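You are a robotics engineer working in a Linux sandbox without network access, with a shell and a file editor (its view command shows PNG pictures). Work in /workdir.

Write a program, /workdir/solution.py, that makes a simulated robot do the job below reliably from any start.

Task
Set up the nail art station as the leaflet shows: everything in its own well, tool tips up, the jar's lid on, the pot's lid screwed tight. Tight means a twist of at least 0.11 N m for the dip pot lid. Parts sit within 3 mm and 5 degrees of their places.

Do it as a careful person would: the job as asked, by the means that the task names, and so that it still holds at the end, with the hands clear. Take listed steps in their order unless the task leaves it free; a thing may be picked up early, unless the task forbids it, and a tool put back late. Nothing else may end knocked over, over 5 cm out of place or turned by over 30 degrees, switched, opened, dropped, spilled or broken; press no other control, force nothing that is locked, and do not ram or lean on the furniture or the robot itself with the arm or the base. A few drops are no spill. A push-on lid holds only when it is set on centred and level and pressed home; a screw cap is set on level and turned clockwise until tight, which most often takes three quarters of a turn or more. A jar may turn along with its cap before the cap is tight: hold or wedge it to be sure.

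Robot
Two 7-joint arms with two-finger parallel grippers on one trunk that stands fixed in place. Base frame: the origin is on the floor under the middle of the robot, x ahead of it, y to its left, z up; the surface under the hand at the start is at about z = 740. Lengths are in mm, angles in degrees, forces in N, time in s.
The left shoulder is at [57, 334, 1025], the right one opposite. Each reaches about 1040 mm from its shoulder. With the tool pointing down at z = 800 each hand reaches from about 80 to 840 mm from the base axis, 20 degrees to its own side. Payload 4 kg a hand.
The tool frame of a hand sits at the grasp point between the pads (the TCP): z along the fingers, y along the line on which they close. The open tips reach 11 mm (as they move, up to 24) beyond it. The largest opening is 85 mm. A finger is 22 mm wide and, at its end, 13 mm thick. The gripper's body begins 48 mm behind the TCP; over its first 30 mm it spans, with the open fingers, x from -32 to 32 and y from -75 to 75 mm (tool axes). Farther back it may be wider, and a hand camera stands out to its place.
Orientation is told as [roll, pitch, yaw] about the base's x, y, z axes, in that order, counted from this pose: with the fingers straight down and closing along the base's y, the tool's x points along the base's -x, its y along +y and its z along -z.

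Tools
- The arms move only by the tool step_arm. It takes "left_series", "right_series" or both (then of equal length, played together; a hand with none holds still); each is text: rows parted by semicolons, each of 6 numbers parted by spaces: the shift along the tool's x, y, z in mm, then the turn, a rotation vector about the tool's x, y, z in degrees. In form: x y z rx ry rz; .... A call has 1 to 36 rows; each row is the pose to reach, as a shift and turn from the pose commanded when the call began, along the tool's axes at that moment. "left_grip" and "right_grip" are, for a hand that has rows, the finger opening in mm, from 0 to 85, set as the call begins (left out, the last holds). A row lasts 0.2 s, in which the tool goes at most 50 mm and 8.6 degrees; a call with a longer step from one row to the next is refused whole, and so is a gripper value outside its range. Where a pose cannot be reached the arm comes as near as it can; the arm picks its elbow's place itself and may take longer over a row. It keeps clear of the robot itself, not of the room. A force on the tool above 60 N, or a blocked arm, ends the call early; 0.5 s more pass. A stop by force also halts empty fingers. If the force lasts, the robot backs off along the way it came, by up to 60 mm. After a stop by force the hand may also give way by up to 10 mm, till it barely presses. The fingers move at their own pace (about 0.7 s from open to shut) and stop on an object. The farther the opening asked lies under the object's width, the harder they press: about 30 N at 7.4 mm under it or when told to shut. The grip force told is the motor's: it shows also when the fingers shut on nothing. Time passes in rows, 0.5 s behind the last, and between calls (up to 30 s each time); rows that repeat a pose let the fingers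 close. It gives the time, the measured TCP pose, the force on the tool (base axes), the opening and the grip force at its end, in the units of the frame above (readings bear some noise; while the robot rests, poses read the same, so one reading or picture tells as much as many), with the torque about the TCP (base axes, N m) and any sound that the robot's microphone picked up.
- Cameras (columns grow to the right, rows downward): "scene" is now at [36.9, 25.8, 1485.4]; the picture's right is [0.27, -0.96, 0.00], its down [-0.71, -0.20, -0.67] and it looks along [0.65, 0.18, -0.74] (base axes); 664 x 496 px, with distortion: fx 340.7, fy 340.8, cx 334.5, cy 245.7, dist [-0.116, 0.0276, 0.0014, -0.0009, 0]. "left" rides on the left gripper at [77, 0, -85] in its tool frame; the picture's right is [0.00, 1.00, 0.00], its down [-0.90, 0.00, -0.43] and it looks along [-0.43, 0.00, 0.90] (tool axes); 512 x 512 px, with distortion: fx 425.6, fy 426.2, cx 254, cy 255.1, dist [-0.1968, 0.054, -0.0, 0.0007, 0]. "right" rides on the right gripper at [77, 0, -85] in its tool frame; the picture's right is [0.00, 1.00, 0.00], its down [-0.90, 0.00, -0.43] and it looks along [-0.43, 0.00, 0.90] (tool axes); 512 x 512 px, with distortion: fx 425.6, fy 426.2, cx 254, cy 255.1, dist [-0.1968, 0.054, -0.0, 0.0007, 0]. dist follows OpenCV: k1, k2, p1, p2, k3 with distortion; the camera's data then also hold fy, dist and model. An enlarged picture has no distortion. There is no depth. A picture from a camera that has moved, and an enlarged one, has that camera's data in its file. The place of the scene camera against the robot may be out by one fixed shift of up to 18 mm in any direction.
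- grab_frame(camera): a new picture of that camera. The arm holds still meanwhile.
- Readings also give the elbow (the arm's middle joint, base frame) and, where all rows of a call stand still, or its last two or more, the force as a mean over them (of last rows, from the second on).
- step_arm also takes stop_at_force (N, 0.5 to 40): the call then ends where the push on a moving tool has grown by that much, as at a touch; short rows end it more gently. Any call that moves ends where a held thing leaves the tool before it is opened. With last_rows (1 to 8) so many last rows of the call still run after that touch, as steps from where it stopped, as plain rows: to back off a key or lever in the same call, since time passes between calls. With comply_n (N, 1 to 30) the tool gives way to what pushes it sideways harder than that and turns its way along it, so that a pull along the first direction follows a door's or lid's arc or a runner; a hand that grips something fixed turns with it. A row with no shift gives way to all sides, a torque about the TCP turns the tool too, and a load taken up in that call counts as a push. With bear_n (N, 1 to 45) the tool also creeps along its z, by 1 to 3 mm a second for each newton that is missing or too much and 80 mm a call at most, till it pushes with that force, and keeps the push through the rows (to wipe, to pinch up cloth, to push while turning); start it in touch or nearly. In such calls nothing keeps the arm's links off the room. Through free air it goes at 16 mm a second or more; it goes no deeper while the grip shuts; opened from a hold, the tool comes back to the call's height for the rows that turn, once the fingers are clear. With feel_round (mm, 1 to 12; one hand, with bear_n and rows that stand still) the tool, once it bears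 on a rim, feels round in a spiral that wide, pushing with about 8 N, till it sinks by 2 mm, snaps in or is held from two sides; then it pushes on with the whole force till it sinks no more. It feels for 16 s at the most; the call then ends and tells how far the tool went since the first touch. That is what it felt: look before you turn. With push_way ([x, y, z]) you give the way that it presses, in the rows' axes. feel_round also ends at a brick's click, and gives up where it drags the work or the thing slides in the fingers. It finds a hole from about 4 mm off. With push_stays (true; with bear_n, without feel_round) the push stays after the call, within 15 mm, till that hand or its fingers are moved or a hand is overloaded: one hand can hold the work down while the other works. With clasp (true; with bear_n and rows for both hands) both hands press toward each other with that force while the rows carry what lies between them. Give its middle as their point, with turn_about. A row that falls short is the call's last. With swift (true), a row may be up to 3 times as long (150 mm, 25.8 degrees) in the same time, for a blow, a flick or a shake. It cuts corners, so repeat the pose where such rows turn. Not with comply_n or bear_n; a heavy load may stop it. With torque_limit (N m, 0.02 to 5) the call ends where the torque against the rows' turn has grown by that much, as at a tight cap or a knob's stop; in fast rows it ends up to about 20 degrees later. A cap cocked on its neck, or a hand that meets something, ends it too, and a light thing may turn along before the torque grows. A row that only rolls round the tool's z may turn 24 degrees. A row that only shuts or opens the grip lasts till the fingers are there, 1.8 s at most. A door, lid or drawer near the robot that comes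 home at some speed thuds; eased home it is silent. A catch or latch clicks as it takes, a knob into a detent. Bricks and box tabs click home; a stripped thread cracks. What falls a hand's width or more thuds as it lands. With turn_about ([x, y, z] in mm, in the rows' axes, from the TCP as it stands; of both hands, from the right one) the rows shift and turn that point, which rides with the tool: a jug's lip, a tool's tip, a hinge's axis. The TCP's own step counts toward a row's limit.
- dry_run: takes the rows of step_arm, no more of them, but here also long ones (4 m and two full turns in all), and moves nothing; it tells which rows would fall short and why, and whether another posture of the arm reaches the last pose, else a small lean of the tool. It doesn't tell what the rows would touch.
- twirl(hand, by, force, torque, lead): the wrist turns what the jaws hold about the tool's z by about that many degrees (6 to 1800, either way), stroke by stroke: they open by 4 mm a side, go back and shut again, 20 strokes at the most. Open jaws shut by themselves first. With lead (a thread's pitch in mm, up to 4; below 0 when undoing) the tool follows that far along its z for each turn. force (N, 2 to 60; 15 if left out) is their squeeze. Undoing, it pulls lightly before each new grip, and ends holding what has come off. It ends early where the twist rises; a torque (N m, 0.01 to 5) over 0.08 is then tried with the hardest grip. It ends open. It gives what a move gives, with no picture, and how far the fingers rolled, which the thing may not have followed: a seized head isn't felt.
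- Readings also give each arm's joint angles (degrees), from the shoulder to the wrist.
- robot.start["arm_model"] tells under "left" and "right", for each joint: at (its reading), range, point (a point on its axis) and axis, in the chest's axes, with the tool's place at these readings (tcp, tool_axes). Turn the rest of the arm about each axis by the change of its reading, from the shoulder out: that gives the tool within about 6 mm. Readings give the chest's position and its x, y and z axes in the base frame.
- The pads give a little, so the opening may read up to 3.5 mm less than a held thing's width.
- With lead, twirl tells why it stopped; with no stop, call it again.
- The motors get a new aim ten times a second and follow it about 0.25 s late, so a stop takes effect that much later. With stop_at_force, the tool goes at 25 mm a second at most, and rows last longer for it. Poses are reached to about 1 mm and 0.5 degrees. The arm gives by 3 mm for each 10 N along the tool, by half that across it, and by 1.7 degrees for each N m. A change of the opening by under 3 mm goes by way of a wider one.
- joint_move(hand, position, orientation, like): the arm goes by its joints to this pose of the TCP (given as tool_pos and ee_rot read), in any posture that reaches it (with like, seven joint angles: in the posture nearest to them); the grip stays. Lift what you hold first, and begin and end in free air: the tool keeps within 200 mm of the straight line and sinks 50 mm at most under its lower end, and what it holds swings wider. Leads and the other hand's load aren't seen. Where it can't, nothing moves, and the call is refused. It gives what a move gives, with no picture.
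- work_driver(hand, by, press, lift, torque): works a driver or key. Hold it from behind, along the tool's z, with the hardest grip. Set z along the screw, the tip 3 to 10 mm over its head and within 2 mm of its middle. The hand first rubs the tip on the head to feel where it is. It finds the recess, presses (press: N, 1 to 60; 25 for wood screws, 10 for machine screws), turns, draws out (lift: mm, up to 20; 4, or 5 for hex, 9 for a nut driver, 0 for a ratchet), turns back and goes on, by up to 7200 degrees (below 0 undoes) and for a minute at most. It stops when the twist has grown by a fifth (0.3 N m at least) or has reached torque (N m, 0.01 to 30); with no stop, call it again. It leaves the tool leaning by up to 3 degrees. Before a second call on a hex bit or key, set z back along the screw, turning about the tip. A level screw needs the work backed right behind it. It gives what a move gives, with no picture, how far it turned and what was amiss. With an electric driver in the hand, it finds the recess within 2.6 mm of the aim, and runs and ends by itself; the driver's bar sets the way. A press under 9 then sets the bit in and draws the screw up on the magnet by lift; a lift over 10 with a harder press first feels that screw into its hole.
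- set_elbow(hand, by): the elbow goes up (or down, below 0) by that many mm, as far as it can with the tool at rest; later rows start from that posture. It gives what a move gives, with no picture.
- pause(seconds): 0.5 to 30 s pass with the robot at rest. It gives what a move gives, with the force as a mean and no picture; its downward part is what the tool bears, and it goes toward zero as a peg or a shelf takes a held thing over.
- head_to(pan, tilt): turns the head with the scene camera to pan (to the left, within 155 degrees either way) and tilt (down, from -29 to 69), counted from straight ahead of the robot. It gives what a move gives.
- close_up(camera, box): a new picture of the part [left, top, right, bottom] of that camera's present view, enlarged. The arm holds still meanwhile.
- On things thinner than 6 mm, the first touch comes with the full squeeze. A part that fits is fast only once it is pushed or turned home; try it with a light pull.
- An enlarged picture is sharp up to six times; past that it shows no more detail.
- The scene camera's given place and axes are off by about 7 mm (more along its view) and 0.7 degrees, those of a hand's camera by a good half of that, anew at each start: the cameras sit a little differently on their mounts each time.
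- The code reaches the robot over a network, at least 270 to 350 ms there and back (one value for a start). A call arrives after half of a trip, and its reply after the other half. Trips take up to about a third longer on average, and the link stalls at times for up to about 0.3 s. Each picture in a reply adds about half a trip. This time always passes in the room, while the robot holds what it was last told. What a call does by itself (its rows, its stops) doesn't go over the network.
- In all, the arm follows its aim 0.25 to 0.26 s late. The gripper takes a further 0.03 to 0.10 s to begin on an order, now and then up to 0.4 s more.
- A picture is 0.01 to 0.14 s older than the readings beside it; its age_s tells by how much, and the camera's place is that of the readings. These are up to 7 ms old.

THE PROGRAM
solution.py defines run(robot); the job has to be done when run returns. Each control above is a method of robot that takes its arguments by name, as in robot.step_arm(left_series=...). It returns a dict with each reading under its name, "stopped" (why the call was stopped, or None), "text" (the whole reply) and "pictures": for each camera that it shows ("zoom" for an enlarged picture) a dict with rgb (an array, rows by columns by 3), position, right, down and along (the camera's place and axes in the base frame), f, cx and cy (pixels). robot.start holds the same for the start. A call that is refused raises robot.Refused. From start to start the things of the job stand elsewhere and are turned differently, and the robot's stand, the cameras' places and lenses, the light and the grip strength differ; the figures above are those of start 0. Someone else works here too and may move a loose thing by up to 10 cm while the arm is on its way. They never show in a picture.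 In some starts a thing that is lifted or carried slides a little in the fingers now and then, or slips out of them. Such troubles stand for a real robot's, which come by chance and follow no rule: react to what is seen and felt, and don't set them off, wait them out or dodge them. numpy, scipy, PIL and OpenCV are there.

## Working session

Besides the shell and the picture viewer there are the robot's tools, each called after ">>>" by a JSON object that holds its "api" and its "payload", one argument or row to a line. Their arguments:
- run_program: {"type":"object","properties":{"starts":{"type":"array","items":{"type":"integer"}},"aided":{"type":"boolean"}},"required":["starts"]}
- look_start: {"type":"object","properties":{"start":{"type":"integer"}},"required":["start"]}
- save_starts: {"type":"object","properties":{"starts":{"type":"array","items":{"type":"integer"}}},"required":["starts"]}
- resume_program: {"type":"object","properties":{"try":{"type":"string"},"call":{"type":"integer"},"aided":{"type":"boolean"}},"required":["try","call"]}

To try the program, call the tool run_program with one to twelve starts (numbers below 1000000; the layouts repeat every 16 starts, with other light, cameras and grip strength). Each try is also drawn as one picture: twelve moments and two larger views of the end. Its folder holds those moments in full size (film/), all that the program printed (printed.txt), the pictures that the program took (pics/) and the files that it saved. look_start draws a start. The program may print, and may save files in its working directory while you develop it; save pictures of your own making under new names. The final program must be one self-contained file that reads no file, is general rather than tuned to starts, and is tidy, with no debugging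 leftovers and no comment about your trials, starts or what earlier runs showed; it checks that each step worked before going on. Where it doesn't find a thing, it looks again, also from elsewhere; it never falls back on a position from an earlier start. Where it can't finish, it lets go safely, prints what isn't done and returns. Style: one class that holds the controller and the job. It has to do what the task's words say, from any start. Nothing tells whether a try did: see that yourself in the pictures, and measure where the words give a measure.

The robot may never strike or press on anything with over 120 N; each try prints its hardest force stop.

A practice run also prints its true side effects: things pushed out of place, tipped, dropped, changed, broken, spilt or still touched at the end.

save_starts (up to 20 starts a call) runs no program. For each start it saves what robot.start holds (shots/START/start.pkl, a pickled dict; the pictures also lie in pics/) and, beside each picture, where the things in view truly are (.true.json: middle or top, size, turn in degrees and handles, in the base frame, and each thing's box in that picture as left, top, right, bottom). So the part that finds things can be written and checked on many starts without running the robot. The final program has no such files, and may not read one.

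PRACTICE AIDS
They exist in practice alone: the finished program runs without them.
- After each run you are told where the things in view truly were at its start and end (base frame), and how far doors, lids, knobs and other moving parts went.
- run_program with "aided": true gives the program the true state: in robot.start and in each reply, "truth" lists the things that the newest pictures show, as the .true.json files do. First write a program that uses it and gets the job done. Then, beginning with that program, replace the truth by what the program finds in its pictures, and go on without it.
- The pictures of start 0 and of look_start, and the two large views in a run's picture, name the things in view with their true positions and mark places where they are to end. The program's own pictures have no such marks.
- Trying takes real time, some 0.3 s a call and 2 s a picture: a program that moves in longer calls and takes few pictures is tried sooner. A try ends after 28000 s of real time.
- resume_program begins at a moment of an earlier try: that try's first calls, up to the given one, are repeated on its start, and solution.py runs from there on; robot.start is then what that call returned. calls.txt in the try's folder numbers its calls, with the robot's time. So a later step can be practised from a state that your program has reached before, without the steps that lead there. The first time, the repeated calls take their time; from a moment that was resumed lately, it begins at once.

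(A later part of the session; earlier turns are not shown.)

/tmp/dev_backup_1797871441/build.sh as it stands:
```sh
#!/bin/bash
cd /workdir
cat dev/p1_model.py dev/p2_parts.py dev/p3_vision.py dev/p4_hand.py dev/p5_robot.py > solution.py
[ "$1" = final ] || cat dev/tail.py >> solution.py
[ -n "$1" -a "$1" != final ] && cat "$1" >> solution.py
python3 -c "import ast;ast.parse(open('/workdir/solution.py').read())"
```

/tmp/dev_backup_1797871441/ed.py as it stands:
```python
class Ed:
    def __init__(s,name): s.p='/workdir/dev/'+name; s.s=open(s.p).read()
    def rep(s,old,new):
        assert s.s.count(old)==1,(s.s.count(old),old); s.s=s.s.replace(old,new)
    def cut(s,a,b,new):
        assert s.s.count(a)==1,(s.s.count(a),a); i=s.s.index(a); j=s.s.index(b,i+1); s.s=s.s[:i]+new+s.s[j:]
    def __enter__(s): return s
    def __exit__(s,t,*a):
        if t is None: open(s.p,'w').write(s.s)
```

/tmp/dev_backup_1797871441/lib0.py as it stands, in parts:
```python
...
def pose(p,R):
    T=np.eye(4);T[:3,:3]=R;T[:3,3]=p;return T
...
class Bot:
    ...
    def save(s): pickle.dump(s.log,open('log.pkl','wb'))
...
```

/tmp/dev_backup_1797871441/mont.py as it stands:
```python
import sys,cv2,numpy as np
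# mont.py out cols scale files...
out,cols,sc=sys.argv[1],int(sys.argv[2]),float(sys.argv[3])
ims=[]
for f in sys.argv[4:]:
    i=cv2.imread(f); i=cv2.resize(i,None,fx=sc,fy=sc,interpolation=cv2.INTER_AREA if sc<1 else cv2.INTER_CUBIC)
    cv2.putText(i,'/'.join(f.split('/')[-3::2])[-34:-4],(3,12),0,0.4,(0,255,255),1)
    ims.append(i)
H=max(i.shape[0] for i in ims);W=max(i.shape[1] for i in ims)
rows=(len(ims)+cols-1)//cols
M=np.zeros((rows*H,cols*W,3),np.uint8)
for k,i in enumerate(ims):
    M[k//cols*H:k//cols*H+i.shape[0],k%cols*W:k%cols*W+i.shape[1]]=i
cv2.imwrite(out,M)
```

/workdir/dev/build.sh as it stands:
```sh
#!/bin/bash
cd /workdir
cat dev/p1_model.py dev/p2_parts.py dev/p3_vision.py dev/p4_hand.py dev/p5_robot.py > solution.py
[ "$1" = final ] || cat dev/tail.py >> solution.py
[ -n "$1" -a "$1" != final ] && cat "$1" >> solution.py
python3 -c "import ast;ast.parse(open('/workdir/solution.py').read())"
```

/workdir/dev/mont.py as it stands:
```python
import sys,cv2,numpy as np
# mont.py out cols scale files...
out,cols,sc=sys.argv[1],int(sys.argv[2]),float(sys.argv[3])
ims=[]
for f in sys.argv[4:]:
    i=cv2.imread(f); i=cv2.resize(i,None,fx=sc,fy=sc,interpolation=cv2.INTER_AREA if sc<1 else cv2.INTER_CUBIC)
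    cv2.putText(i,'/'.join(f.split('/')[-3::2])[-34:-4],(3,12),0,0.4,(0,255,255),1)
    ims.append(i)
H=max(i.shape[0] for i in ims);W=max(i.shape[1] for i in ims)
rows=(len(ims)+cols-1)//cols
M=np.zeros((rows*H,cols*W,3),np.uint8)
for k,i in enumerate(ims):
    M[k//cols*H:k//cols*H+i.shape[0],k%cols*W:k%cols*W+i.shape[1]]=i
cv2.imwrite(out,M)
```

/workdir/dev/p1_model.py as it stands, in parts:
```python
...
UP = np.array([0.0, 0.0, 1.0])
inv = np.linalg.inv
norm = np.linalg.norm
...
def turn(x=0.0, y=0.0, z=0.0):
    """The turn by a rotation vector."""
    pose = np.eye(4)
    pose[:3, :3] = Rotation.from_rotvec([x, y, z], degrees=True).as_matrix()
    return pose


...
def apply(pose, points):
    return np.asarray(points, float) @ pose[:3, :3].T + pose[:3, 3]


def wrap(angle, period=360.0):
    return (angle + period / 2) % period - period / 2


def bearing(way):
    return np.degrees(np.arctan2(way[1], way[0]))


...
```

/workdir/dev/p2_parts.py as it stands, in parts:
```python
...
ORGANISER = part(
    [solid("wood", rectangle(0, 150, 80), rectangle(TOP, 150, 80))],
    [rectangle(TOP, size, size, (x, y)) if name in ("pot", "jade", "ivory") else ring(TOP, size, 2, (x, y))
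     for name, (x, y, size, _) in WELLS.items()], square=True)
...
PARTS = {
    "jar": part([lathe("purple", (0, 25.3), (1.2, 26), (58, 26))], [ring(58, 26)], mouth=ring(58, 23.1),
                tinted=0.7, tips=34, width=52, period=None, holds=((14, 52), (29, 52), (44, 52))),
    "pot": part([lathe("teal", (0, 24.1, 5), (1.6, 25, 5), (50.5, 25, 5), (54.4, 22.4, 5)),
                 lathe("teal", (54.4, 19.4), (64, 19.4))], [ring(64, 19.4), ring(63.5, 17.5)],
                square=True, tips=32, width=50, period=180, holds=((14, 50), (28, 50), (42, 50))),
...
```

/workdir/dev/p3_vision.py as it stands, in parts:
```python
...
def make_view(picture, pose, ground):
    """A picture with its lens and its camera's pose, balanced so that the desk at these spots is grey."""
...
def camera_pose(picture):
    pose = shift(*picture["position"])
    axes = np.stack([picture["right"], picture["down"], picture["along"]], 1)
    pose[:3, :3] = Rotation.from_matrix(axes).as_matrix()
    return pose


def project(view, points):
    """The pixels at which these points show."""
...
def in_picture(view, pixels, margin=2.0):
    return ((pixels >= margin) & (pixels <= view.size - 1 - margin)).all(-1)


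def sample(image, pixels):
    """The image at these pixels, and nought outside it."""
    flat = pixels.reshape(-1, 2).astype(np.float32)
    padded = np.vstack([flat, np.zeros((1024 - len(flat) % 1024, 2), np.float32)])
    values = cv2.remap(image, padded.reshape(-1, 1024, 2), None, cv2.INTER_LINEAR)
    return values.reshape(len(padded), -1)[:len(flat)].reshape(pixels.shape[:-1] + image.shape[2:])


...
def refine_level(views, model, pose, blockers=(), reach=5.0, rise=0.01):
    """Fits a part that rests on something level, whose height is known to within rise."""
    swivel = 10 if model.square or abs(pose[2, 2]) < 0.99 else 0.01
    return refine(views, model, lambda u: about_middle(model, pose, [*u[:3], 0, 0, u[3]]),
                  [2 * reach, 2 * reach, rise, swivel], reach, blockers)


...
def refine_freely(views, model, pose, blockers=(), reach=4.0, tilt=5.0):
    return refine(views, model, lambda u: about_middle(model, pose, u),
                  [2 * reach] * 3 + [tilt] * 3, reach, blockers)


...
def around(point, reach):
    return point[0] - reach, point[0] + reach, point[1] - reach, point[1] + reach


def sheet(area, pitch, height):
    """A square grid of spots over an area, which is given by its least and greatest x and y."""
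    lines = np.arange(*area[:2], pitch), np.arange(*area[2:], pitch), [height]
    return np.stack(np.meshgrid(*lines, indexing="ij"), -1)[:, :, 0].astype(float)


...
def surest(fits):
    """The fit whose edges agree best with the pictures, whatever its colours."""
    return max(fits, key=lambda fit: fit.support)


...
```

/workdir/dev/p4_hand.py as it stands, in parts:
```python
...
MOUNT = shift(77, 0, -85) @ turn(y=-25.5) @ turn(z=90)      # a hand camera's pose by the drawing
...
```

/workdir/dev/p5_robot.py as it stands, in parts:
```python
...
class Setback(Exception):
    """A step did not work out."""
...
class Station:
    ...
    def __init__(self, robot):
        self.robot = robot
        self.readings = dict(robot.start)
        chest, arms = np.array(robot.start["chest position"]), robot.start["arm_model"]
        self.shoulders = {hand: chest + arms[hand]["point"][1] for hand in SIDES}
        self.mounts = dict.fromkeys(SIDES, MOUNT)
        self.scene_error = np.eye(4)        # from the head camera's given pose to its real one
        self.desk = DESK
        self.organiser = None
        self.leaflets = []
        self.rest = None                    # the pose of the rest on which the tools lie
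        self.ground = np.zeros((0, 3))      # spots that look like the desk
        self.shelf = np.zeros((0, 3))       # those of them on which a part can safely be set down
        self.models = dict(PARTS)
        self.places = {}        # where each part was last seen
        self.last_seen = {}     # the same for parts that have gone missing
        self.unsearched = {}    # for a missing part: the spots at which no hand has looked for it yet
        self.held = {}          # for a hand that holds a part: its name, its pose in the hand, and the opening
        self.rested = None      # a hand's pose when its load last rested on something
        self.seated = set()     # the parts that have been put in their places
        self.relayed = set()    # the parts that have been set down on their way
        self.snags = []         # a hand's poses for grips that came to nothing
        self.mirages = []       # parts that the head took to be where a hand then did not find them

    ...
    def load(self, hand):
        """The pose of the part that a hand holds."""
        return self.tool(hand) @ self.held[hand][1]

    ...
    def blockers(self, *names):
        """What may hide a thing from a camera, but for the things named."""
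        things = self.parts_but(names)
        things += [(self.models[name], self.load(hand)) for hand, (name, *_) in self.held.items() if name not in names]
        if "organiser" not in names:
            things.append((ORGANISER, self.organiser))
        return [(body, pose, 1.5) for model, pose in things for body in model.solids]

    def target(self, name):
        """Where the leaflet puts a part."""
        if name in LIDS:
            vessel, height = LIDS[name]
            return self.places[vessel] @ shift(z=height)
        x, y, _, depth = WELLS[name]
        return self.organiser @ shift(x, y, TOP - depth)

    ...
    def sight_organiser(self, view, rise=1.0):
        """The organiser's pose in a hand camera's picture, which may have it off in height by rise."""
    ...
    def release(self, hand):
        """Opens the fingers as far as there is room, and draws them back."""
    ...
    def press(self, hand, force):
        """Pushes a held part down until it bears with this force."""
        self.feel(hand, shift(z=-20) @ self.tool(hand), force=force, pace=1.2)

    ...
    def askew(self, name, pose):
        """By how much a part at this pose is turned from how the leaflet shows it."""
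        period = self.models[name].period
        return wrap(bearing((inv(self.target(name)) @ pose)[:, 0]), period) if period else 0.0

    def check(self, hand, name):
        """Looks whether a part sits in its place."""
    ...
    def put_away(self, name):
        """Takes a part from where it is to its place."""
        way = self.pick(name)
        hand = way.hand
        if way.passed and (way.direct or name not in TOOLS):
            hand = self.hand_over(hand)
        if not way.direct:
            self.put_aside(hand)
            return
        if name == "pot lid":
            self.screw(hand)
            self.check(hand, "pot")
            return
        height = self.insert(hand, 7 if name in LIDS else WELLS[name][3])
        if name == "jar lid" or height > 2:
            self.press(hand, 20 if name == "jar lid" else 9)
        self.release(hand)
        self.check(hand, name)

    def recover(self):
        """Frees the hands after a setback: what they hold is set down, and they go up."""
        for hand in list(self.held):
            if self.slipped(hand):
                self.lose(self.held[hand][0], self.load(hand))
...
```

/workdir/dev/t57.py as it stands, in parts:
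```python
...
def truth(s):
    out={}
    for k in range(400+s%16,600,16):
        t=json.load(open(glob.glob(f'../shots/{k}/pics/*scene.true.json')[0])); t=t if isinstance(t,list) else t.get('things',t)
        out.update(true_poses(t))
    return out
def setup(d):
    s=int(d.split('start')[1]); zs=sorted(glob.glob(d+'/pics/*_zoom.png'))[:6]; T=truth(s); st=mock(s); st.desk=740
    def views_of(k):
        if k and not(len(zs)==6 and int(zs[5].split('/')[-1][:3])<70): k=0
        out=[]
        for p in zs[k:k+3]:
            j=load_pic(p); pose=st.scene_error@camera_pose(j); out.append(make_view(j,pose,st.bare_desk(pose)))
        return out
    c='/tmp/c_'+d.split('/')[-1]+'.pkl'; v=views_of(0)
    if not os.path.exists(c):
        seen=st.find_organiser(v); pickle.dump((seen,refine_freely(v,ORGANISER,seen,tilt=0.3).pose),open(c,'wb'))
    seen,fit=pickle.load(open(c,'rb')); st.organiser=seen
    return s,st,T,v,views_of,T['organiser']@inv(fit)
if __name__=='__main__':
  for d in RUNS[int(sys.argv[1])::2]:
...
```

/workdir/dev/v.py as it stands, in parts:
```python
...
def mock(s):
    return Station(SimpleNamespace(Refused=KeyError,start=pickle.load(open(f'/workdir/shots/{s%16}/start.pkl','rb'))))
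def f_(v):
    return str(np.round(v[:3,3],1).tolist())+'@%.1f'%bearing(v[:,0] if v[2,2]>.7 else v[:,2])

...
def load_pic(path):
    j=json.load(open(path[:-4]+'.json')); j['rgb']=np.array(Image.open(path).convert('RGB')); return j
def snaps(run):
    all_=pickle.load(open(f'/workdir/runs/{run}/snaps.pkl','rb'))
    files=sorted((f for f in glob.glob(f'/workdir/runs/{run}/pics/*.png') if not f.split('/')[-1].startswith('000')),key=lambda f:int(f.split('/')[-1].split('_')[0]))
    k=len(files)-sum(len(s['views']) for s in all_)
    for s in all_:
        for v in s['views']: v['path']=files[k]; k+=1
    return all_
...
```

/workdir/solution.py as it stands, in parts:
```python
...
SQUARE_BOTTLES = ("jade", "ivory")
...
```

View /tmp/mv3.png

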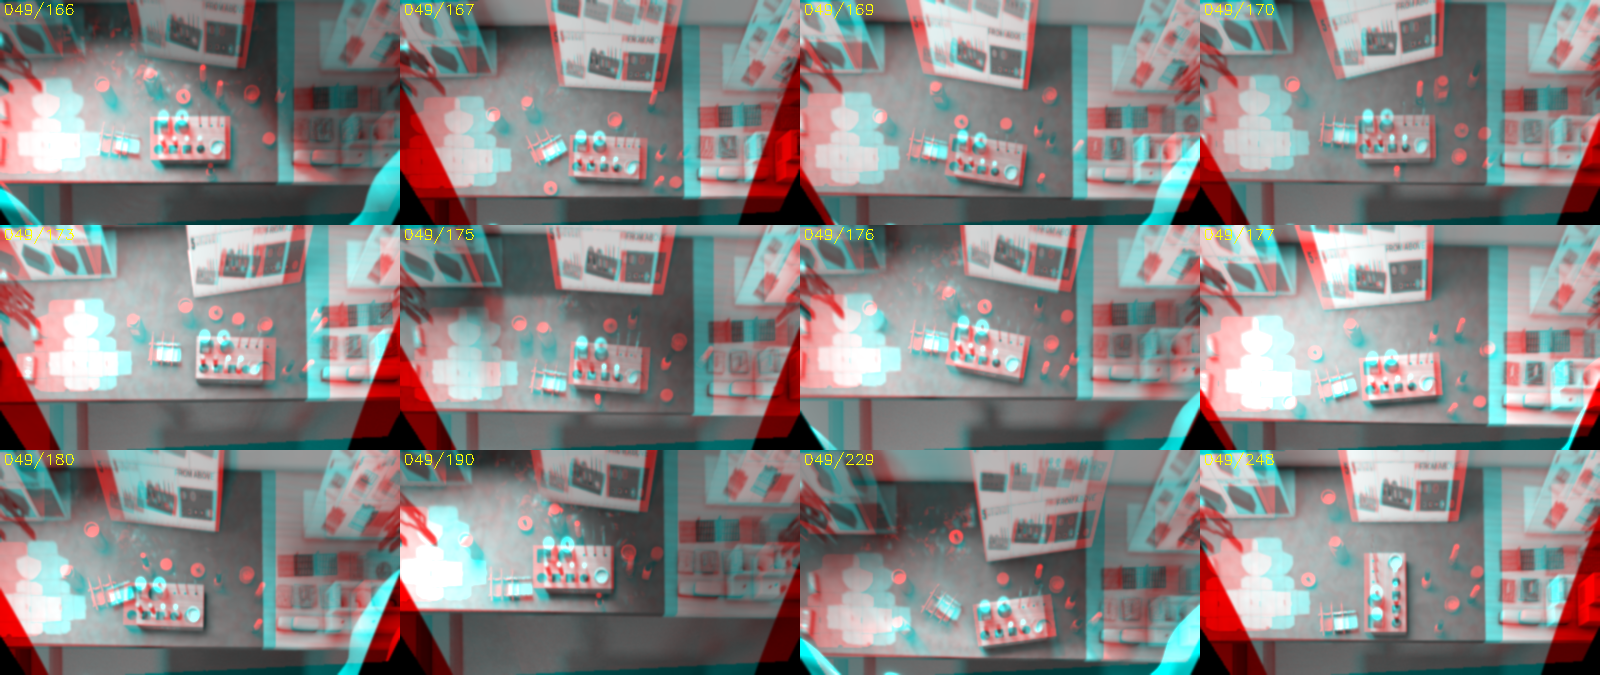

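```bash
cd /workdir/dev; python3 - <<'E'
import glob,json,numpy as np
for f in sorted(glob.glob('/workdir/runs/049_start180/pics/*.json')):
    j=json.load(open(f)); n=f.split('/')[-1][:-5]
    if 165<int(n[:3])<275: print(n,np.round(j['position']).astype(int).tolist(),np.round(j['along'],2).tolist(),end=' | ')
E
```

```text
168_right [435, -159, 938] [-0.42, -0.11, -0.9] | 171_right [435, -159, 892] [-0.41, -0.11, -0.9] | 174_right [442, 200, 970] [-0.22, -0.36, -0.9] | 188_right [443, 200, 972] [-0.23, -0.38, -0.9] | 207_right [440, 201, 1011] [-0.22, -0.38, -0.9] | 209_right [523, -119, 989] [-0.19, -0.39, -0.9] | 212_right [520, -119, 939] [-0.17, -0.4, -0.9] | 214_right [521, -120, 892] [-0.17, -0.4, -0.9] | 218_right [404, 260, 974] [-0.01, -0.43, -0.9] | 232_right [411, 263, 971] [-0.05, -0.44, -0.9] | 246_right [405, 264, 1009] [-0.03, -0.45, -0.9] | 250_left [660, 199, 991] [-0.39, 0.18, -0.9] | 253_left [659, 198, 939] [-0.38, 0.19, -0.9] | 256_left [656, 195, 891] [-0.37, 0.21, -0.9] | 259_left [402, 159, 971] [0.01, 0.43, -0.9] | 273_left [404, 156, 1006] [-0.0, 0.45, -0.89] | 
```

```bash
cd /workdir/dev; P=../runs/049_start180/pics; python3 mont.py /tmp/a.png 3 1.0 $P/212_right.png $P/214_right.png $P/218_right.png $P/232_right.png $P/246_right.png ../runs/048_start164/pics/$(ls ../runs/048_start164/pics | grep right.png | awk -F_ '$1>205 && $1<260' | sed -n 4p); sed -n 205,247p ../runs/049_start180/calls.txt | awk '{printf "%s %s %s; ",$1,$2,$4}'; sed -n 1,12p p4_hand.py; grep -n "MOUNT" p1_model.py p4_hand.py
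```

```text
205 511.4 step_arm; 206 512.5 step_arm; 207 513.5 step_arm; 208 515.8 step_arm; 209 516.8 step_arm; 210 521.2 step_arm; 211 522.6 step_arm; 212 524.3 step_arm; 213 524.6 grab_frame; 214 530.9 step_arm; 215 534.9 step_arm; 216 535.2 grab_frame; 217 537.5 step_arm; 218 538.9 step_arm; 219 539.2 grab_frame; 220 540.7 step_arm; 221 543.5 step_arm; 222 543.9 grab_frame; 223 545.6 step_arm; 224 551.5 step_arm; 225 551.8 grab_frame; 226 553.7 step_arm; 227 555.7 step_arm; 228 556.8 step_arm; 229 557.9 step_arm; 230 560.5 step_arm; 231 561.5 step_arm; 232 562.5 step_arm; 233 563.6 step_arm; 234 564.8 step_arm; 235 569.4 step_arm; 236 570.8 step_arm; 237 572.4 step_arm; 238 572.8 grab_frame; 239 578.2 step_arm; 240 578.6 grab_frame; 241 582.5 step_arm; 242 583.9 step_arm; 243 584.2 grab_frame; 244 587.4 step_arm; 245 587.8 grab_frame; 246 589.5 step_arm; 247 597.3 step_arm; # ---------------------------------------------------------------------------- hands and arms

SIDES = {"left": 1, "right": -1}
OTHER = {"left": "right", "right": "left"}
DOWN = np.diag([-1.0, 1.0, -1.0, 1.0])
MOUNT = shift(77, 0, -85) @ turn(y=-25.5) @ turn(z=90)      # a hand camera's pose by the drawing
UPPER_ARM, FOREARM, WRIST = 421.0, 314.0, 310.0
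STEEP = 60      # the most that a hand leans when it sets a part down upright


def hand_pose(point, yaw, lean=0.0):
    """Fingers down, or leaning so that they point away from the camera's side."""
p4_hand.py:6:MOUNT = shift(77, 0, -85) @ turn(y=-25.5) @ turn(z=90)      # a hand camera's pose by the drawing
```

View /tmp/a.png

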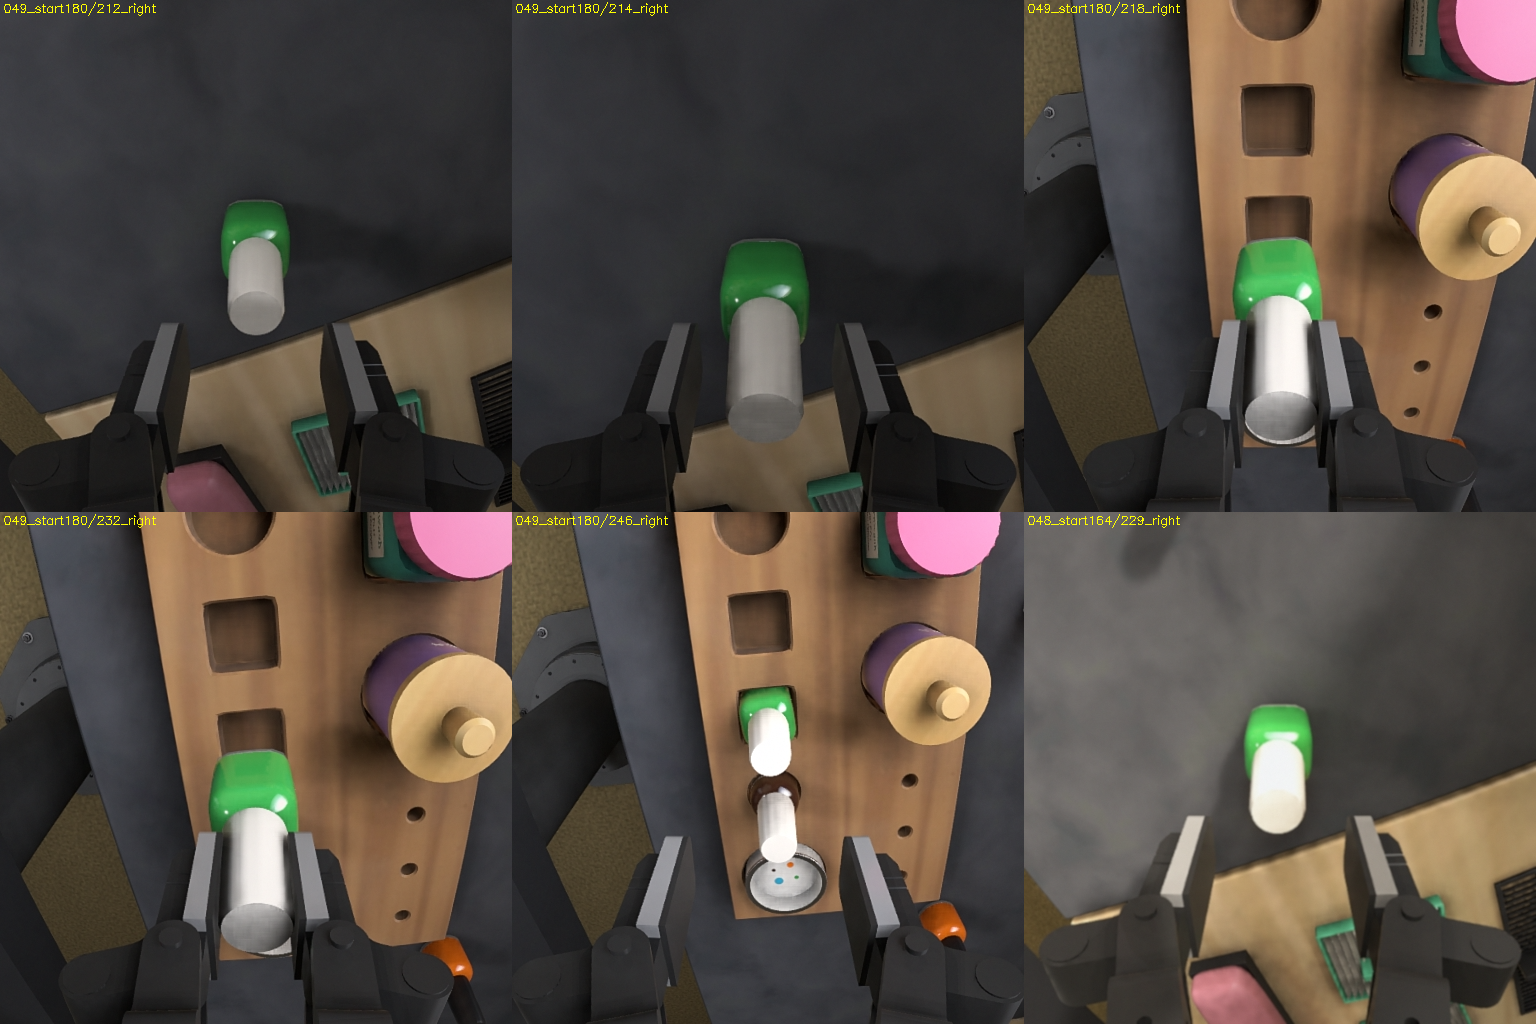

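```bash
cd /workdir/dev; cat > t68.py <<'E'
import sys
exec(open('t57.py').read().split("if __name__")[0])
d='/workdir/runs/049_start180'; st=mock(180); T=truth(180); st.organiser=T['organiser']; print('org',f_(st.organiser))
files=[f for f in sorted(glob.glob(d+'/pics/*.png')) if 'zoom' not in f and int(f.split('/')[-1][:3])>=218]
tiles=[]
for f in files:
    j=load_pic(f); w=make_view(j,camera_pose(j),np.zeros((0,3))); n=f.split('/')[-1][:-4]
    tg=st.target('jade'); px=project(w,apply(tg,[0,0,30]))
    if not in_picture(w,px,30) or norm(w.pose[:2,3]-tg[:2,3])>200: continue
    st.organiser=T['organiser']
    try: o=st.sight_organiser(w,rise=5)
    except Setback: print(n,'no org'); continue
    o=refine_freely([w],ORGANISER,o,reach=2,tilt=1).pose
    w.pose=T['organiser']@inv(o)@w.pose
    fits=[refine_level([w],PARTS['jade'],tg@turn(z=by),st.blockers('jade'),reach=3,rise=.5) for by in (0,-6,6)]
    print(n,'cam yaw %.1f'%bearing(w.pose[:,0]),['%.1f/%.2f'%(st.askew('jade',f.pose),f.support) for f in fits])
    g=sheet(around(tg[:3,3],26),0.15,tg[2,3]+24); im=sample(j['rgb'].astype(np.float32),project(w,g))[::-1,::-1].astype(np.uint8).copy()
    cv2.putText(im,n,(3,14),0,.5,(255,255,0),1); tiles.append(im)
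tiles=tiles[:15]; tiles+=[tiles[0]*0]*(-len(tiles)%5)
Image.fromarray(np.vstack([np.hstack(tiles[i:i+5]) for i in range(0,len(tiles),5)])).save('/tmp/a.png')
E
python3 t68.py
```

```text
org [443.0, 171.0, 740.0]@-91.0
218_right cam yaw -1.6 ['-3.1/0.21', '-5.3/0.24', '3.0/0.20']
232_right cam yaw -6.1 ['0.2/0.21', '-17.6/0.23', '3.5/0.19']
246_right cam yaw -5.7 ['3.2/0.88', '3.0/0.87', '3.4/0.88']
259_left cam yaw 179.0 ['4.4/0.93', '4.0/0.93', '4.5/0.94']
273_left cam yaw 179.1 ['4.5/0.89', '3.9/0.89', '4.7/0.89']
291_left cam yaw -151.0 ['-0.1/0.86', '-3.4/0.86', '1.0/0.84']
364_right cam yaw -16.3 ['4.3/0.84', '4.3/0.83', '5.1/0.84']
374_right cam yaw -16.6 ['4.3/0.85', '3.3/0.86', '4.5/0.85']
396_right cam yaw -0.8 ['3.9/0.83', '2.5/0.82', '4.4/0.84']
408_right cam yaw -0.8 ['3.6/0.83', '-12.0/0.78', '4.6/0.85']
411_left cam yaw 146.9 ['2.5/0.87', '0.5/0.86', '3.5/0.85']
413_left cam yaw -113.2 ['0.8/0.77', '-0.2/0.78', '3.0/0.79']
415_left cam yaw -13.4 ['-0.8/0.87', '-2.5/0.85', '2.4/0.88']
417_left cam yaw -23.2 ['1.2/0.71', '0.4/0.69', '2.7/0.70']
```

View /tmp/a.png

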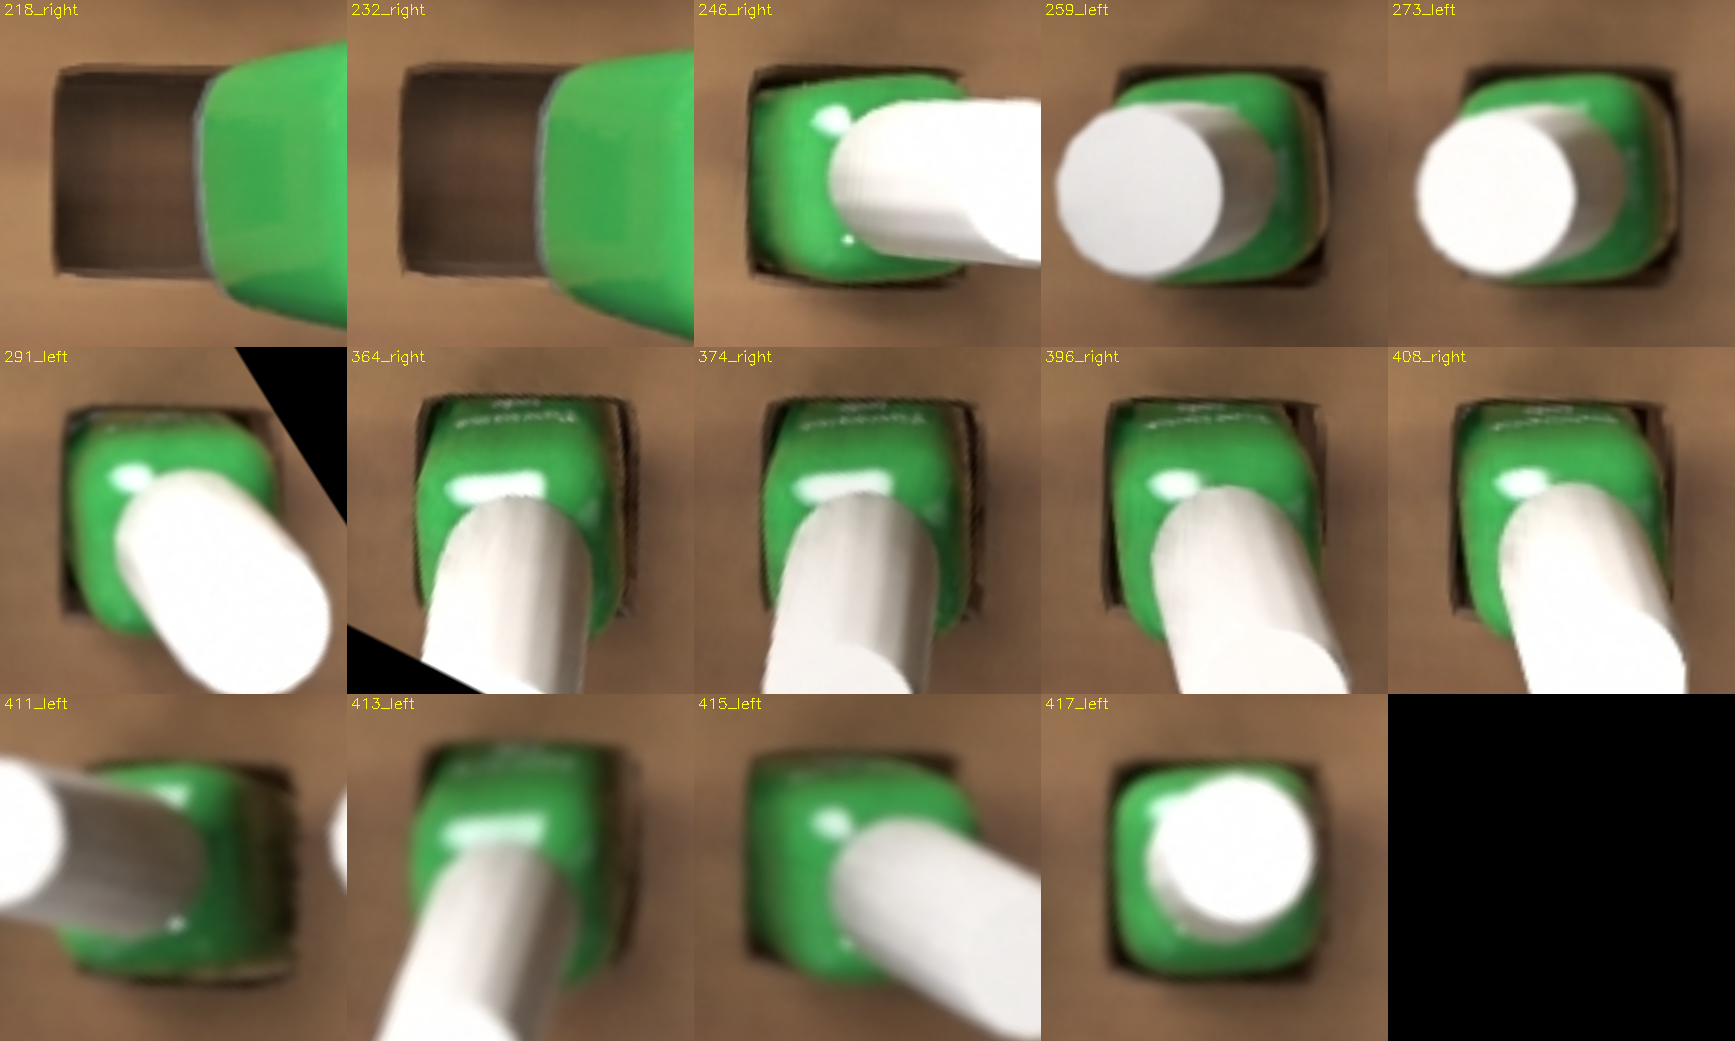

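```bash
cd /workdir/dev; cat > t69.py <<'E'
import sys
exec(open('t57.py').read().split("if __name__")[0])
rows=[(r,l.strip().split('|')) for r in ('047','048','049') for l in open(f'e{r}.txt')]
for r,row in rows[int(sys.argv[1])::2]:
    s=int(row[0]); d=f'/workdir/runs/{r}_start{s}'; st=mock(s); T=truth(s); oy=float(row[1].split()[2]); out=[]
    files=[f for f in sorted(glob.glob(d+'/pics/*.png')) if 'zoom' not in f and 'scene' not in f]
    for name,col in (('jade',4),('ivory',3)):
        st.organiser=T['organiser']; tg=st.target(name); true=wrap(float(row[col].split()[3])-oy,90)
        for f in files:
            j=json.load(open(f[:-4]+'.json')); cam=camera_pose(j); tcp=cam@inv(MOUNT)
            loc=apply(inv(tcp),tg[:3,3]+43*UP)
            if int(f.split('/')[-1][:3])<120 or norm(loc[:2])>12 or loc[2]<95: continue
            j=load_pic(f); w=make_view(j,cam,np.zeros((0,3)))
            try: o=st.sight_organiser(w,rise=5)
            except Setback: continue
            o=refine_freely([w],ORGANISER,o,reach=2,tilt=1).pose; w.pose=T['organiser']@inv(o)@w.pose
            fits=[refine_level([w],PARTS[name],tg@turn(z=by),st.blockers(name),reach=3,rise=.5) for by in (0,-6,6)]
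            b=surest(fits)
            if b.support>0.5:
                out.append('%s %d est %.1f med %.1f sup %.2f'%(name,true,st.askew(name,b.pose),np.median([st.askew(name,f.pose) for f in fits]),b.support)); break
    print(r,s,*out,sep=' | ',flush=True)
E
time (timeout 200 python3 t69.py 0 > /tmp/o0.txt 2>&1 &  timeout 200 python3 t69.py 1 > /tmp/o1.txt 2>&1; wait); sort /tmp/o0.txt /tmp/o1.txt; grep -n "def lookout" -A4 p4_hand.py
```

```text
047 | 150 | jade 0 est 0.2 med 0.1 sup 0.88 | ivory 0 est -1.8 med -1.1 sup 0.91
047 | 151 | jade 0 est -1.1 med -0.0 sup 0.87 | ivory 0 est -0.5 med -0.8 sup 0.93
047 | 153 | jade 0 est 2.1 med 2.1 sup 0.81 | ivory 0 est -2.0 med -2.7 sup 0.91
047 | 154 | jade -1 est 0.6 med 1.0 sup 0.91 | ivory 0 est 1.2 med 0.5 sup 0.90
047 | 155 | jade 0 est 0.4 med -0.1 sup 0.89 | ivory 0 est -0.1 med -0.0 sup 0.90
047 | 156 | jade 0 est 0.9 med 0.7 sup 0.88 | ivory 0 est 0.3 med 0.3 sup 0.91
047 | 157 | jade 1 est -0.0 med -0.0 sup 0.85 | ivory 0 est -1.0 med -1.2 sup 0.92
047 | 158 | jade 0 est 0.8 med 1.1 sup 0.88 | ivory 0 est -0.9 med -0.9 sup 0.91
047 | 163 | jade 0 est -0.6 med -0.0 sup 0.93 | ivory 0 est -0.8 med -0.8 sup 0.90
047 | 165 | jade 0 est -0.2 med -0.1 sup 0.89 | ivory 1 est 0.3 med -0.0 sup 0.92
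047 | 181 | jade 2 est 1.7 med 1.8 sup 0.92 | ivory 0 est 0.5 med 0.6 sup 0.94
047 | 184 | jade -1 est -1.0 med -1.0 sup 0.78 | ivory -1 est 0.3 med -0.0 sup 0.86
048 | 159 | jade 0 est -0.1 med -0.1 sup 0.88 | ivory 0 est -0.1 med -0.1 sup 0.90
048 | 160 | jade -1 est -2.0 med -2.7 sup 0.84 | ivory 0 est -1.0 med -0.7 sup 0.92
048 | 161 | jade 0 est 1.7 med 2.1 sup 0.87
048 | 162 | jade 1 est 3.1 med 2.7 sup 0.88 | ivory -1 est -2.0 med -1.9 sup 0.93
048 | 164 | jade 0 est -1.9 med -1.9 sup 0.88 | ivory -1 est -1.6 med -1.6 sup 0.95
048 | 171 | jade 1 est 1.2 med 0.3 sup 0.84 | ivory 0 est -1.9 med -1.7 sup 0.92
048 | 172 | jade 2 est 1.4 med 1.0 sup 0.86 | ivory 0 est -1.3 med -1.4 sup 0.94
048 | 174 | jade 0 est -0.4 med -0.4 sup 0.93 | ivory 0 est -0.5 med -1.1 sup 0.89
048 | 179 | jade 0 est -0.1 med 0.4 sup 0.88 | ivory 0 est 0.8 med 0.5 sup 0.95
048 | 213 | jade -1 est 1.1 med 1.3 sup 0.85
048 | 216 | jade -1 est -2.2 med -2.2 sup 0.81 | ivory -2 est -0.7 med -0.7 sup 0.94
048 | 232 | jade -1 est -1.7 med -1.4 sup 0.75 | ivory 0 est -0.1 med 3.6 sup 0.87
049 | 166 | jade 0 est -1.1 med -1.0 sup 0.83 | ivory 0 est 0.6 med -1.1 sup 0.88
049 | 167 | jade 0 est -0.4 med -0.6 sup 0.85 | ivory -1 est -3.1 med -2.8 sup 0.90
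049 | 169 | jade 1 est 1.3 med 1.6 sup 0.88 | ivory 1 est -0.4 med -0.6 sup 0.90
049 | 170 | jade 0 est -0.0 med -0.0 sup 0.90 | ivory 1 est -0.5 med -0.5 sup 0.91
049 | 173 | jade -1 est -0.9 med -1.4 sup 0.87 | ivory 0 est -0.5 med -0.6 sup 0.91
049 | 175 | jade 2 est 1.1 med 0.9 sup 0.89 | ivory 0 est -0.1 med -0.1 sup 0.95
049 | 176 | jade 1 est 1.1 med 0.4 sup 0.88 | ivory 0 est 1.6 med 1.4 sup 0.94
049 | 177 | jade 1 est -0.3 med -0.5 sup 0.84 | ivory 0 est -2.5 med -2.5 sup 0.92
049 | 180 | jade 5 est 3.4 med 3.2 sup 0.88 | ivory -1 est -4.6 med -3.8 sup 0.93
049 | 190 | jade 0 est -0.6 med -0.1 sup 0.84
049 | 229 | jade 1 est 0.5 med 0.5 sup 0.89 | ivory 1 est -1.2 med -0.0 sup 0.94
049 | 248 | jade 0 est -0.3 med -0.3 sup 0.86 | ivory -1 est 1.8 med 1.5 sup 0.92
48:def lookout(pose):
49-    """The pose from which a hand looks at what it is about to grip, or has let go of."""
50-    return pose @ shift(z=-100)
51-
52-
real	0m37.050s
user	1m7.764s
sys	0m1.900s
```

```bash
cd /workdir/dev; python3 - <<'E'
from ed import Ed
with Ed('p5_robot.py') as e:
    e.rep('''            self.press(hand, 20 if name == "jar lid" else 9)
        self.release(hand)
        self.check(hand, name)
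''','''            self.press(hand, 20 if name == "jar lid" else 9)
        self.release(hand)
        self.check(hand, name)
        if name in SQUARE_BOTTLES and name not in self.doubted and abs(self.askew(name, self.places[name])) > 2.8:
            self.doubted.add(name)
            self.seated.discard(name)
            raise Setback("it may sit turned in its well")
''')
    e.rep('''        self.snags = []   ''','''        self.doubted = set()    # the square bottles that have been set in again to be sure of their turn
        self.snags = []   ''')
E
./build.sh final; python3 lint.py; cp ../solution.py final_051.py; diff final_048.py final_051.py
sed -i 's/self.places\[name\])) > 2.8:/self.places[name])) > -1:/' ../solution.py; diff final_051.py ../solution.py
```

```text
unused def __init__
no doc: ['evidence', '__init__', 'clear_height']
long: [] 1984
940a941
>         self.doubted = set()    # the square bottles that have been set in again to be sure of their turn
1910a1912,1915
>         if name in SQUARE_BOTTLES and name not in self.doubted and abs(self.askew(name, self.places[name])) > 2.8:
>             self.doubted.add(name)
>             self.seated.discard(name)
>             raise Setback("it may sit turned in its well")
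1912c1912
<         if name in SQUARE_BOTTLES and name not in self.doubted and abs(self.askew(name, self.places[name])) > 2.8:
---
>         if name in SQUARE_BOTTLES and name not in self.doubted and abs(self.askew(name, self.places[name])) > -1:
```

>>> {"api": "run_program", "payload": {
  "starts": [180,264,222]
}}

```text
start 180: the program ran to its end; ended at 915 s after 397 calls; force stops 0; side effects: none; picture: runs/050_start180/film.png
truly, at the start (base frame, mm): desk organiser middle [443.0, 171.0, 757.0], turned -91.0 degrees; amber polish bottle middle [534.0, -34.0, 778.0], turned -23.0 degrees; ivory polish bottle middle [591.0, 233.0, 778.0], turned -29.0 degrees; jade polish bottle middle [490.0, -189.0, 778.0], turned 67.0 degrees; cocoa polish bottle middle [361.0, -179.0, 778.0], turned 176.0 degrees; mixing saucer middle [574.0, -146.0, 749.0], turned 36.0 degrees; dip pot middle [547.0, 513.0, 772.0], turned 9.0 degrees; wipes jar middle [697.0, 423.0, 769.0], turned 165.0 degrees; wipes jar lid middle [591.0, 45.0, 755.0], turned 27.0 degrees; marbling tool middle [505.0, 407.0, 758.0], turned -73.0 degrees; striping brush middle [520.0, 369.0, 758.0], turned -73.0 degrees; flat brush middle [492.0, 445.0, 758.0], turned -73.0 degrees; dip pot lid middle [611.0, 166.0, 747.0], turned 162.0 degrees; brush rest middle [494.0, 403.0, 749.0], turned -73.0 degrees; teal mailer right inner wall middle [443.0, 605.0, 741.0], turned to -0.0 degrees (shut 90.0, open 0.0); teal mailer right wall top middle [443.0, 635.0, 741.0], turned to -0.0 degrees (shut 90.0, open 0.0)
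truly, at the end (base frame, mm): desk organiser middle [443.0, 171.0, 757.0], turned -92.0 degrees; amber polish bottle middle [405.0, 290.0, 794.0], turned -23.0 degrees; ivory polish bottle middle [403.0, 236.0, 794.0], turned -91.0 degrees; jade polish bottle middle [400.0, 185.0, 794.0], turned 87.0 degrees; cocoa polish bottle middle [401.0, 132.0, 794.0], turned -141.0 degrees; mixing saucer middle [401.0, 64.0, 776.0], turned -92.0 degrees; dip pot middle [486.0, 280.0, 784.0], turned -92.0 degrees; wipes jar middle [485.0, 202.0, 783.0], turned 148.0 degrees; wipes jar lid middle [485.0, 202.0, 820.0], turned 58.0 degrees; marbling tool middle [487.0, 130.0, 813.0], turned -92.0 degrees; striping brush middle [486.0, 90.0, 816.0], turned -107.0 degrees; flat brush middle [484.0, 50.0, 811.0], turned -92.0 degrees; dip pot lid middle [486.0, 280.0, 814.0], turned 11.0 degrees; dust collector case middle [433.0, -670.0, 780.0], turned -90.0 degrees; teal mailer right inner wall middle [443.0, 605.0, 741.0], turned to -0.0 degrees (shut 90.0, open 0.0); pleated filter middle [498.0, -480.0, 750.0], turned -85.0 degrees
truly, parts that move: teal mailer right inner wall turns from 90 (shut) to 0 (open) degrees: -0 at the start, -0 to -0 on the way, -0 at the end; teal mailer right wall top turns from 90 (shut) to 0 (open) degrees: -0 at the start, -0 to -0 on the way, -0 at the end; teal mailer right outer wall turns from 90 (shut) to 0 (open) degrees: -0 at the start, -0 to -0 on the way, -0 at the end; teal mailer right lid wing turns from 90 (shut) to 0 (open) degrees: 0 at the start, 0 to 0 on the way, 0 at the end
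Could not put away (pot lid) - it was moved
Could not put away (jade) - it may sit turned in its well
Could not put away (ivory) - it may sit turned in its well
The station is set up.

start 264: the program ran to its end; ended at 960 s after 431 calls; force stops 0; side effects: none; picture: runs/050_start264/film.png
truly, at the start (base frame, mm): desk organiser middle [517.0, 100.0, 757.0], turned 0.0 degrees; amber polish bottle middle [383.0, -105.0, 778.0], turned 163.0 degrees; ivory polish bottle middle [567.0, -58.0, 778.0], turned 36.0 degrees; jade polish bottle middle [652.0, -161.0, 778.0], turned -123.0 degrees; cocoa polish bottle middle [505.0, -233.0, 778.0], turned 92.0 degrees; mixing saucer middle [486.0, -158.0, 749.0], turned 24.0 degrees; dip pot middle [682.0, 277.0, 772.0], turned 38.0 degrees; wipes jar middle [852.0, 305.0, 769.0], turned 9.0 degrees; wipes jar lid middle [582.0, 403.0, 755.0], turned 10.0 degrees; marbling tool middle [429.0, 305.0, 758.0], turned -85.0 degrees; striping brush middle [436.0, 266.0, 758.0], turned -85.0 degrees; flat brush middle [423.0, 345.0, 758.0], turned -85.0 degrees; dip pot lid middle [612.0, -258.0, 747.0], turned 119.0 degrees; brush rest middle [417.0, 304.0, 749.0], turned -85.0 degrees; teal mailer right inner wall middle [493.0, 504.0, 741.0], turned to -0.0 degrees (shut 90.0, open 0.0); teal mailer right wall top middle [493.0, 535.0, 741.0], turned to -0.0 degrees (shut 90.0, open 0.0)
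truly, at the end (base frame, mm): desk organiser middle [517.0, 100.0, 757.0], turned 0.0 degrees; amber polish bottle middle [400.0, 58.0, 794.0], turned 178.0 degrees; ivory polish bottle middle [454.0, 58.0, 794.0], turned 0.0 degrees; jade polish bottle middle [505.0, 59.0, 794.0], turned 179.0 degrees; cocoa polish bottle middle [557.0, 59.0, 794.0], turned 137.0 degrees; mixing saucer middle [624.0, 60.0, 776.0], turned 0.0 degrees; dip pot middle [407.0, 139.0, 784.0], turned 2.0 degrees; wipes jar middle [485.0, 140.0, 783.0], turned 116.0 degrees; wipes jar lid middle [486.0, 139.0, 820.0], turned -19.0 degrees; marbling tool middle [557.0, 145.0, 813.0], turned -15.0 degrees; striping brush middle [597.0, 145.0, 816.0], turned -15.0 degrees; flat brush middle [636.0, 145.0, 811.0], turned 0.0 degrees; dip pot lid middle [407.0, 139.0, 814.0], turned 2.0 degrees; wrist rest middle [433.0, -520.0, 757.0], turned -92.0 degrees; teal mailer right outer wall middle [493.0, 565.0, 741.0], turned to -0.0 degrees (shut 90.0, open 0.0); teal mailer right front ear middle [415.0, 574.0, 741.0], turned to -0.0 degrees (shut 90.0, open 0.0)
truly, parts that move: teal mailer right inner wall turns from 90 (shut) to 0 (open) degrees: -0 at the start, -0 to -0 on the way, -0 at the end; teal mailer right wall top turns from 90 (shut) to 0 (open) degrees: -0 at the start, -0 to -0 on the way, -0 at the end; teal mailer right outer wall turns from 90 (shut) to 0 (open) degrees: -0 at the start, -0 to -0 on the way, -0 at the end; teal mailer right front ear turns from 90 (shut) to 0 (open) degrees: -0 at the start, -0 to -0 on the way, -0 at the end; teal mailer right back ear turns from 90 (shut) to 0 (open) degrees: 0 at the start, 0 to 0 on the way, 0 at the end
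Could not put away (jade) - it may sit turned in its well
Could not put away (ivory) - it may sit turned in its well
The station is set up.

start 222: the program ran to its end; ended at 1176 s after 555 calls; force stops 0; side effects: none; picture: runs/050_start222/film.png
truly, at the start (base frame, mm): desk organiser middle [598.0, 140.0, 757.0], turned -90.0 degrees; amber polish bottle middle [465.0, 42.0, 778.0], turned 136.0 degrees; ivory polish bottle middle [592.0, -138.0, 778.0], turned 167.0 degrees; jade polish bottle middle [600.0, -72.0, 778.0], turned -99.0 degrees; cocoa polish bottle middle [717.0, 119.0, 778.0], turned -94.0 degrees; mixing saucer middle [670.0, -68.0, 749.0], turned 28.0 degrees; dip pot middle [780.0, 201.0, 772.0], turned 153.0 degrees; wipes jar middle [673.0, 522.0, 769.0], turned 157.0 degrees; wipes jar lid middle [783.0, 329.0, 755.0], turned 115.0 degrees; marbling tool middle [546.0, 414.0, 758.0], turned -88.0 degrees; striping brush middle [551.0, 374.0, 758.0], turned -88.0 degrees; flat brush middle [544.0, 454.0, 758.0], turned -88.0 degrees; dip pot lid middle [672.0, -179.0, 747.0], turned 120.0 degrees; brush rest middle [534.0, 414.0, 749.0], turned -88.0 degrees; teal mailer right inner wall middle [593.0, 604.0, 741.0], turned to -0.0 degrees (shut 90.0, open 0.0); teal mailer right wall top middle [593.0, 635.0, 741.0], turned to -0.0 degrees (shut 90.0, open 0.0)
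truly, at the end (base frame, mm): desk organiser middle [598.0, 140.0, 757.0], turned -90.0 degrees; amber polish bottle middle [557.0, 257.0, 794.0], turned 122.0 degrees; ivory polish bottle middle [557.0, 205.0, 794.0], turned -89.0 degrees; jade polish bottle middle [555.0, 152.0, 794.0], turned 180.0 degrees; cocoa polish bottle middle [557.0, 101.0, 794.0], turned -109.0 degrees; mixing saucer middle [558.0, 32.0, 776.0], turned -91.0 degrees; dip pot middle [639.0, 251.0, 784.0], turned 90.0 degrees; wipes jar middle [638.0, 171.0, 783.0], turned 138.0 degrees; wipes jar lid middle [638.0, 171.0, 820.0], turned 117.0 degrees; marbling tool middle [643.0, 100.0, 813.0], turned -60.0 degrees; striping brush middle [643.0, 60.0, 816.0], turned -76.0 degrees; flat brush middle [643.0, 20.0, 811.0], turned -90.0 degrees; dip pot lid middle [639.0, 251.0, 814.0], turned -12.0 degrees; dust collector case middle [583.0, -670.0, 780.0], turned -90.0 degrees; teal mailer right front ear middle [515.0, 674.0, 741.0], turned to -0.0 degrees (shut 90.0, open 0.0); wrist rest middle [533.0, -420.0, 757.0], turned -92.0 degrees
truly, parts that move: teal mailer right inner wall turns from 90 (shut) to 0 (open) degrees: -0 at the start, -0 to -0 on the way, -0 at the end; teal mailer right wall top turns from 90 (shut) to 0 (open) degrees: -0 at the start, -0 to -0 on the way, -0 at the end; teal mailer right front ear turns from 90 (shut) to 0 (open) degrees: -0 at the start, -0 to -0 on the way, -0 at the end; teal mailer right back ear turns from 90 (shut) to 0 (open) degrees: 0 at the start, 0 to 0 on the way, 0 at the end
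Could not put away (jade) - it may sit turned in its well
Could not put away (ivory) - it may sit turned in its well
The station is set up.
```

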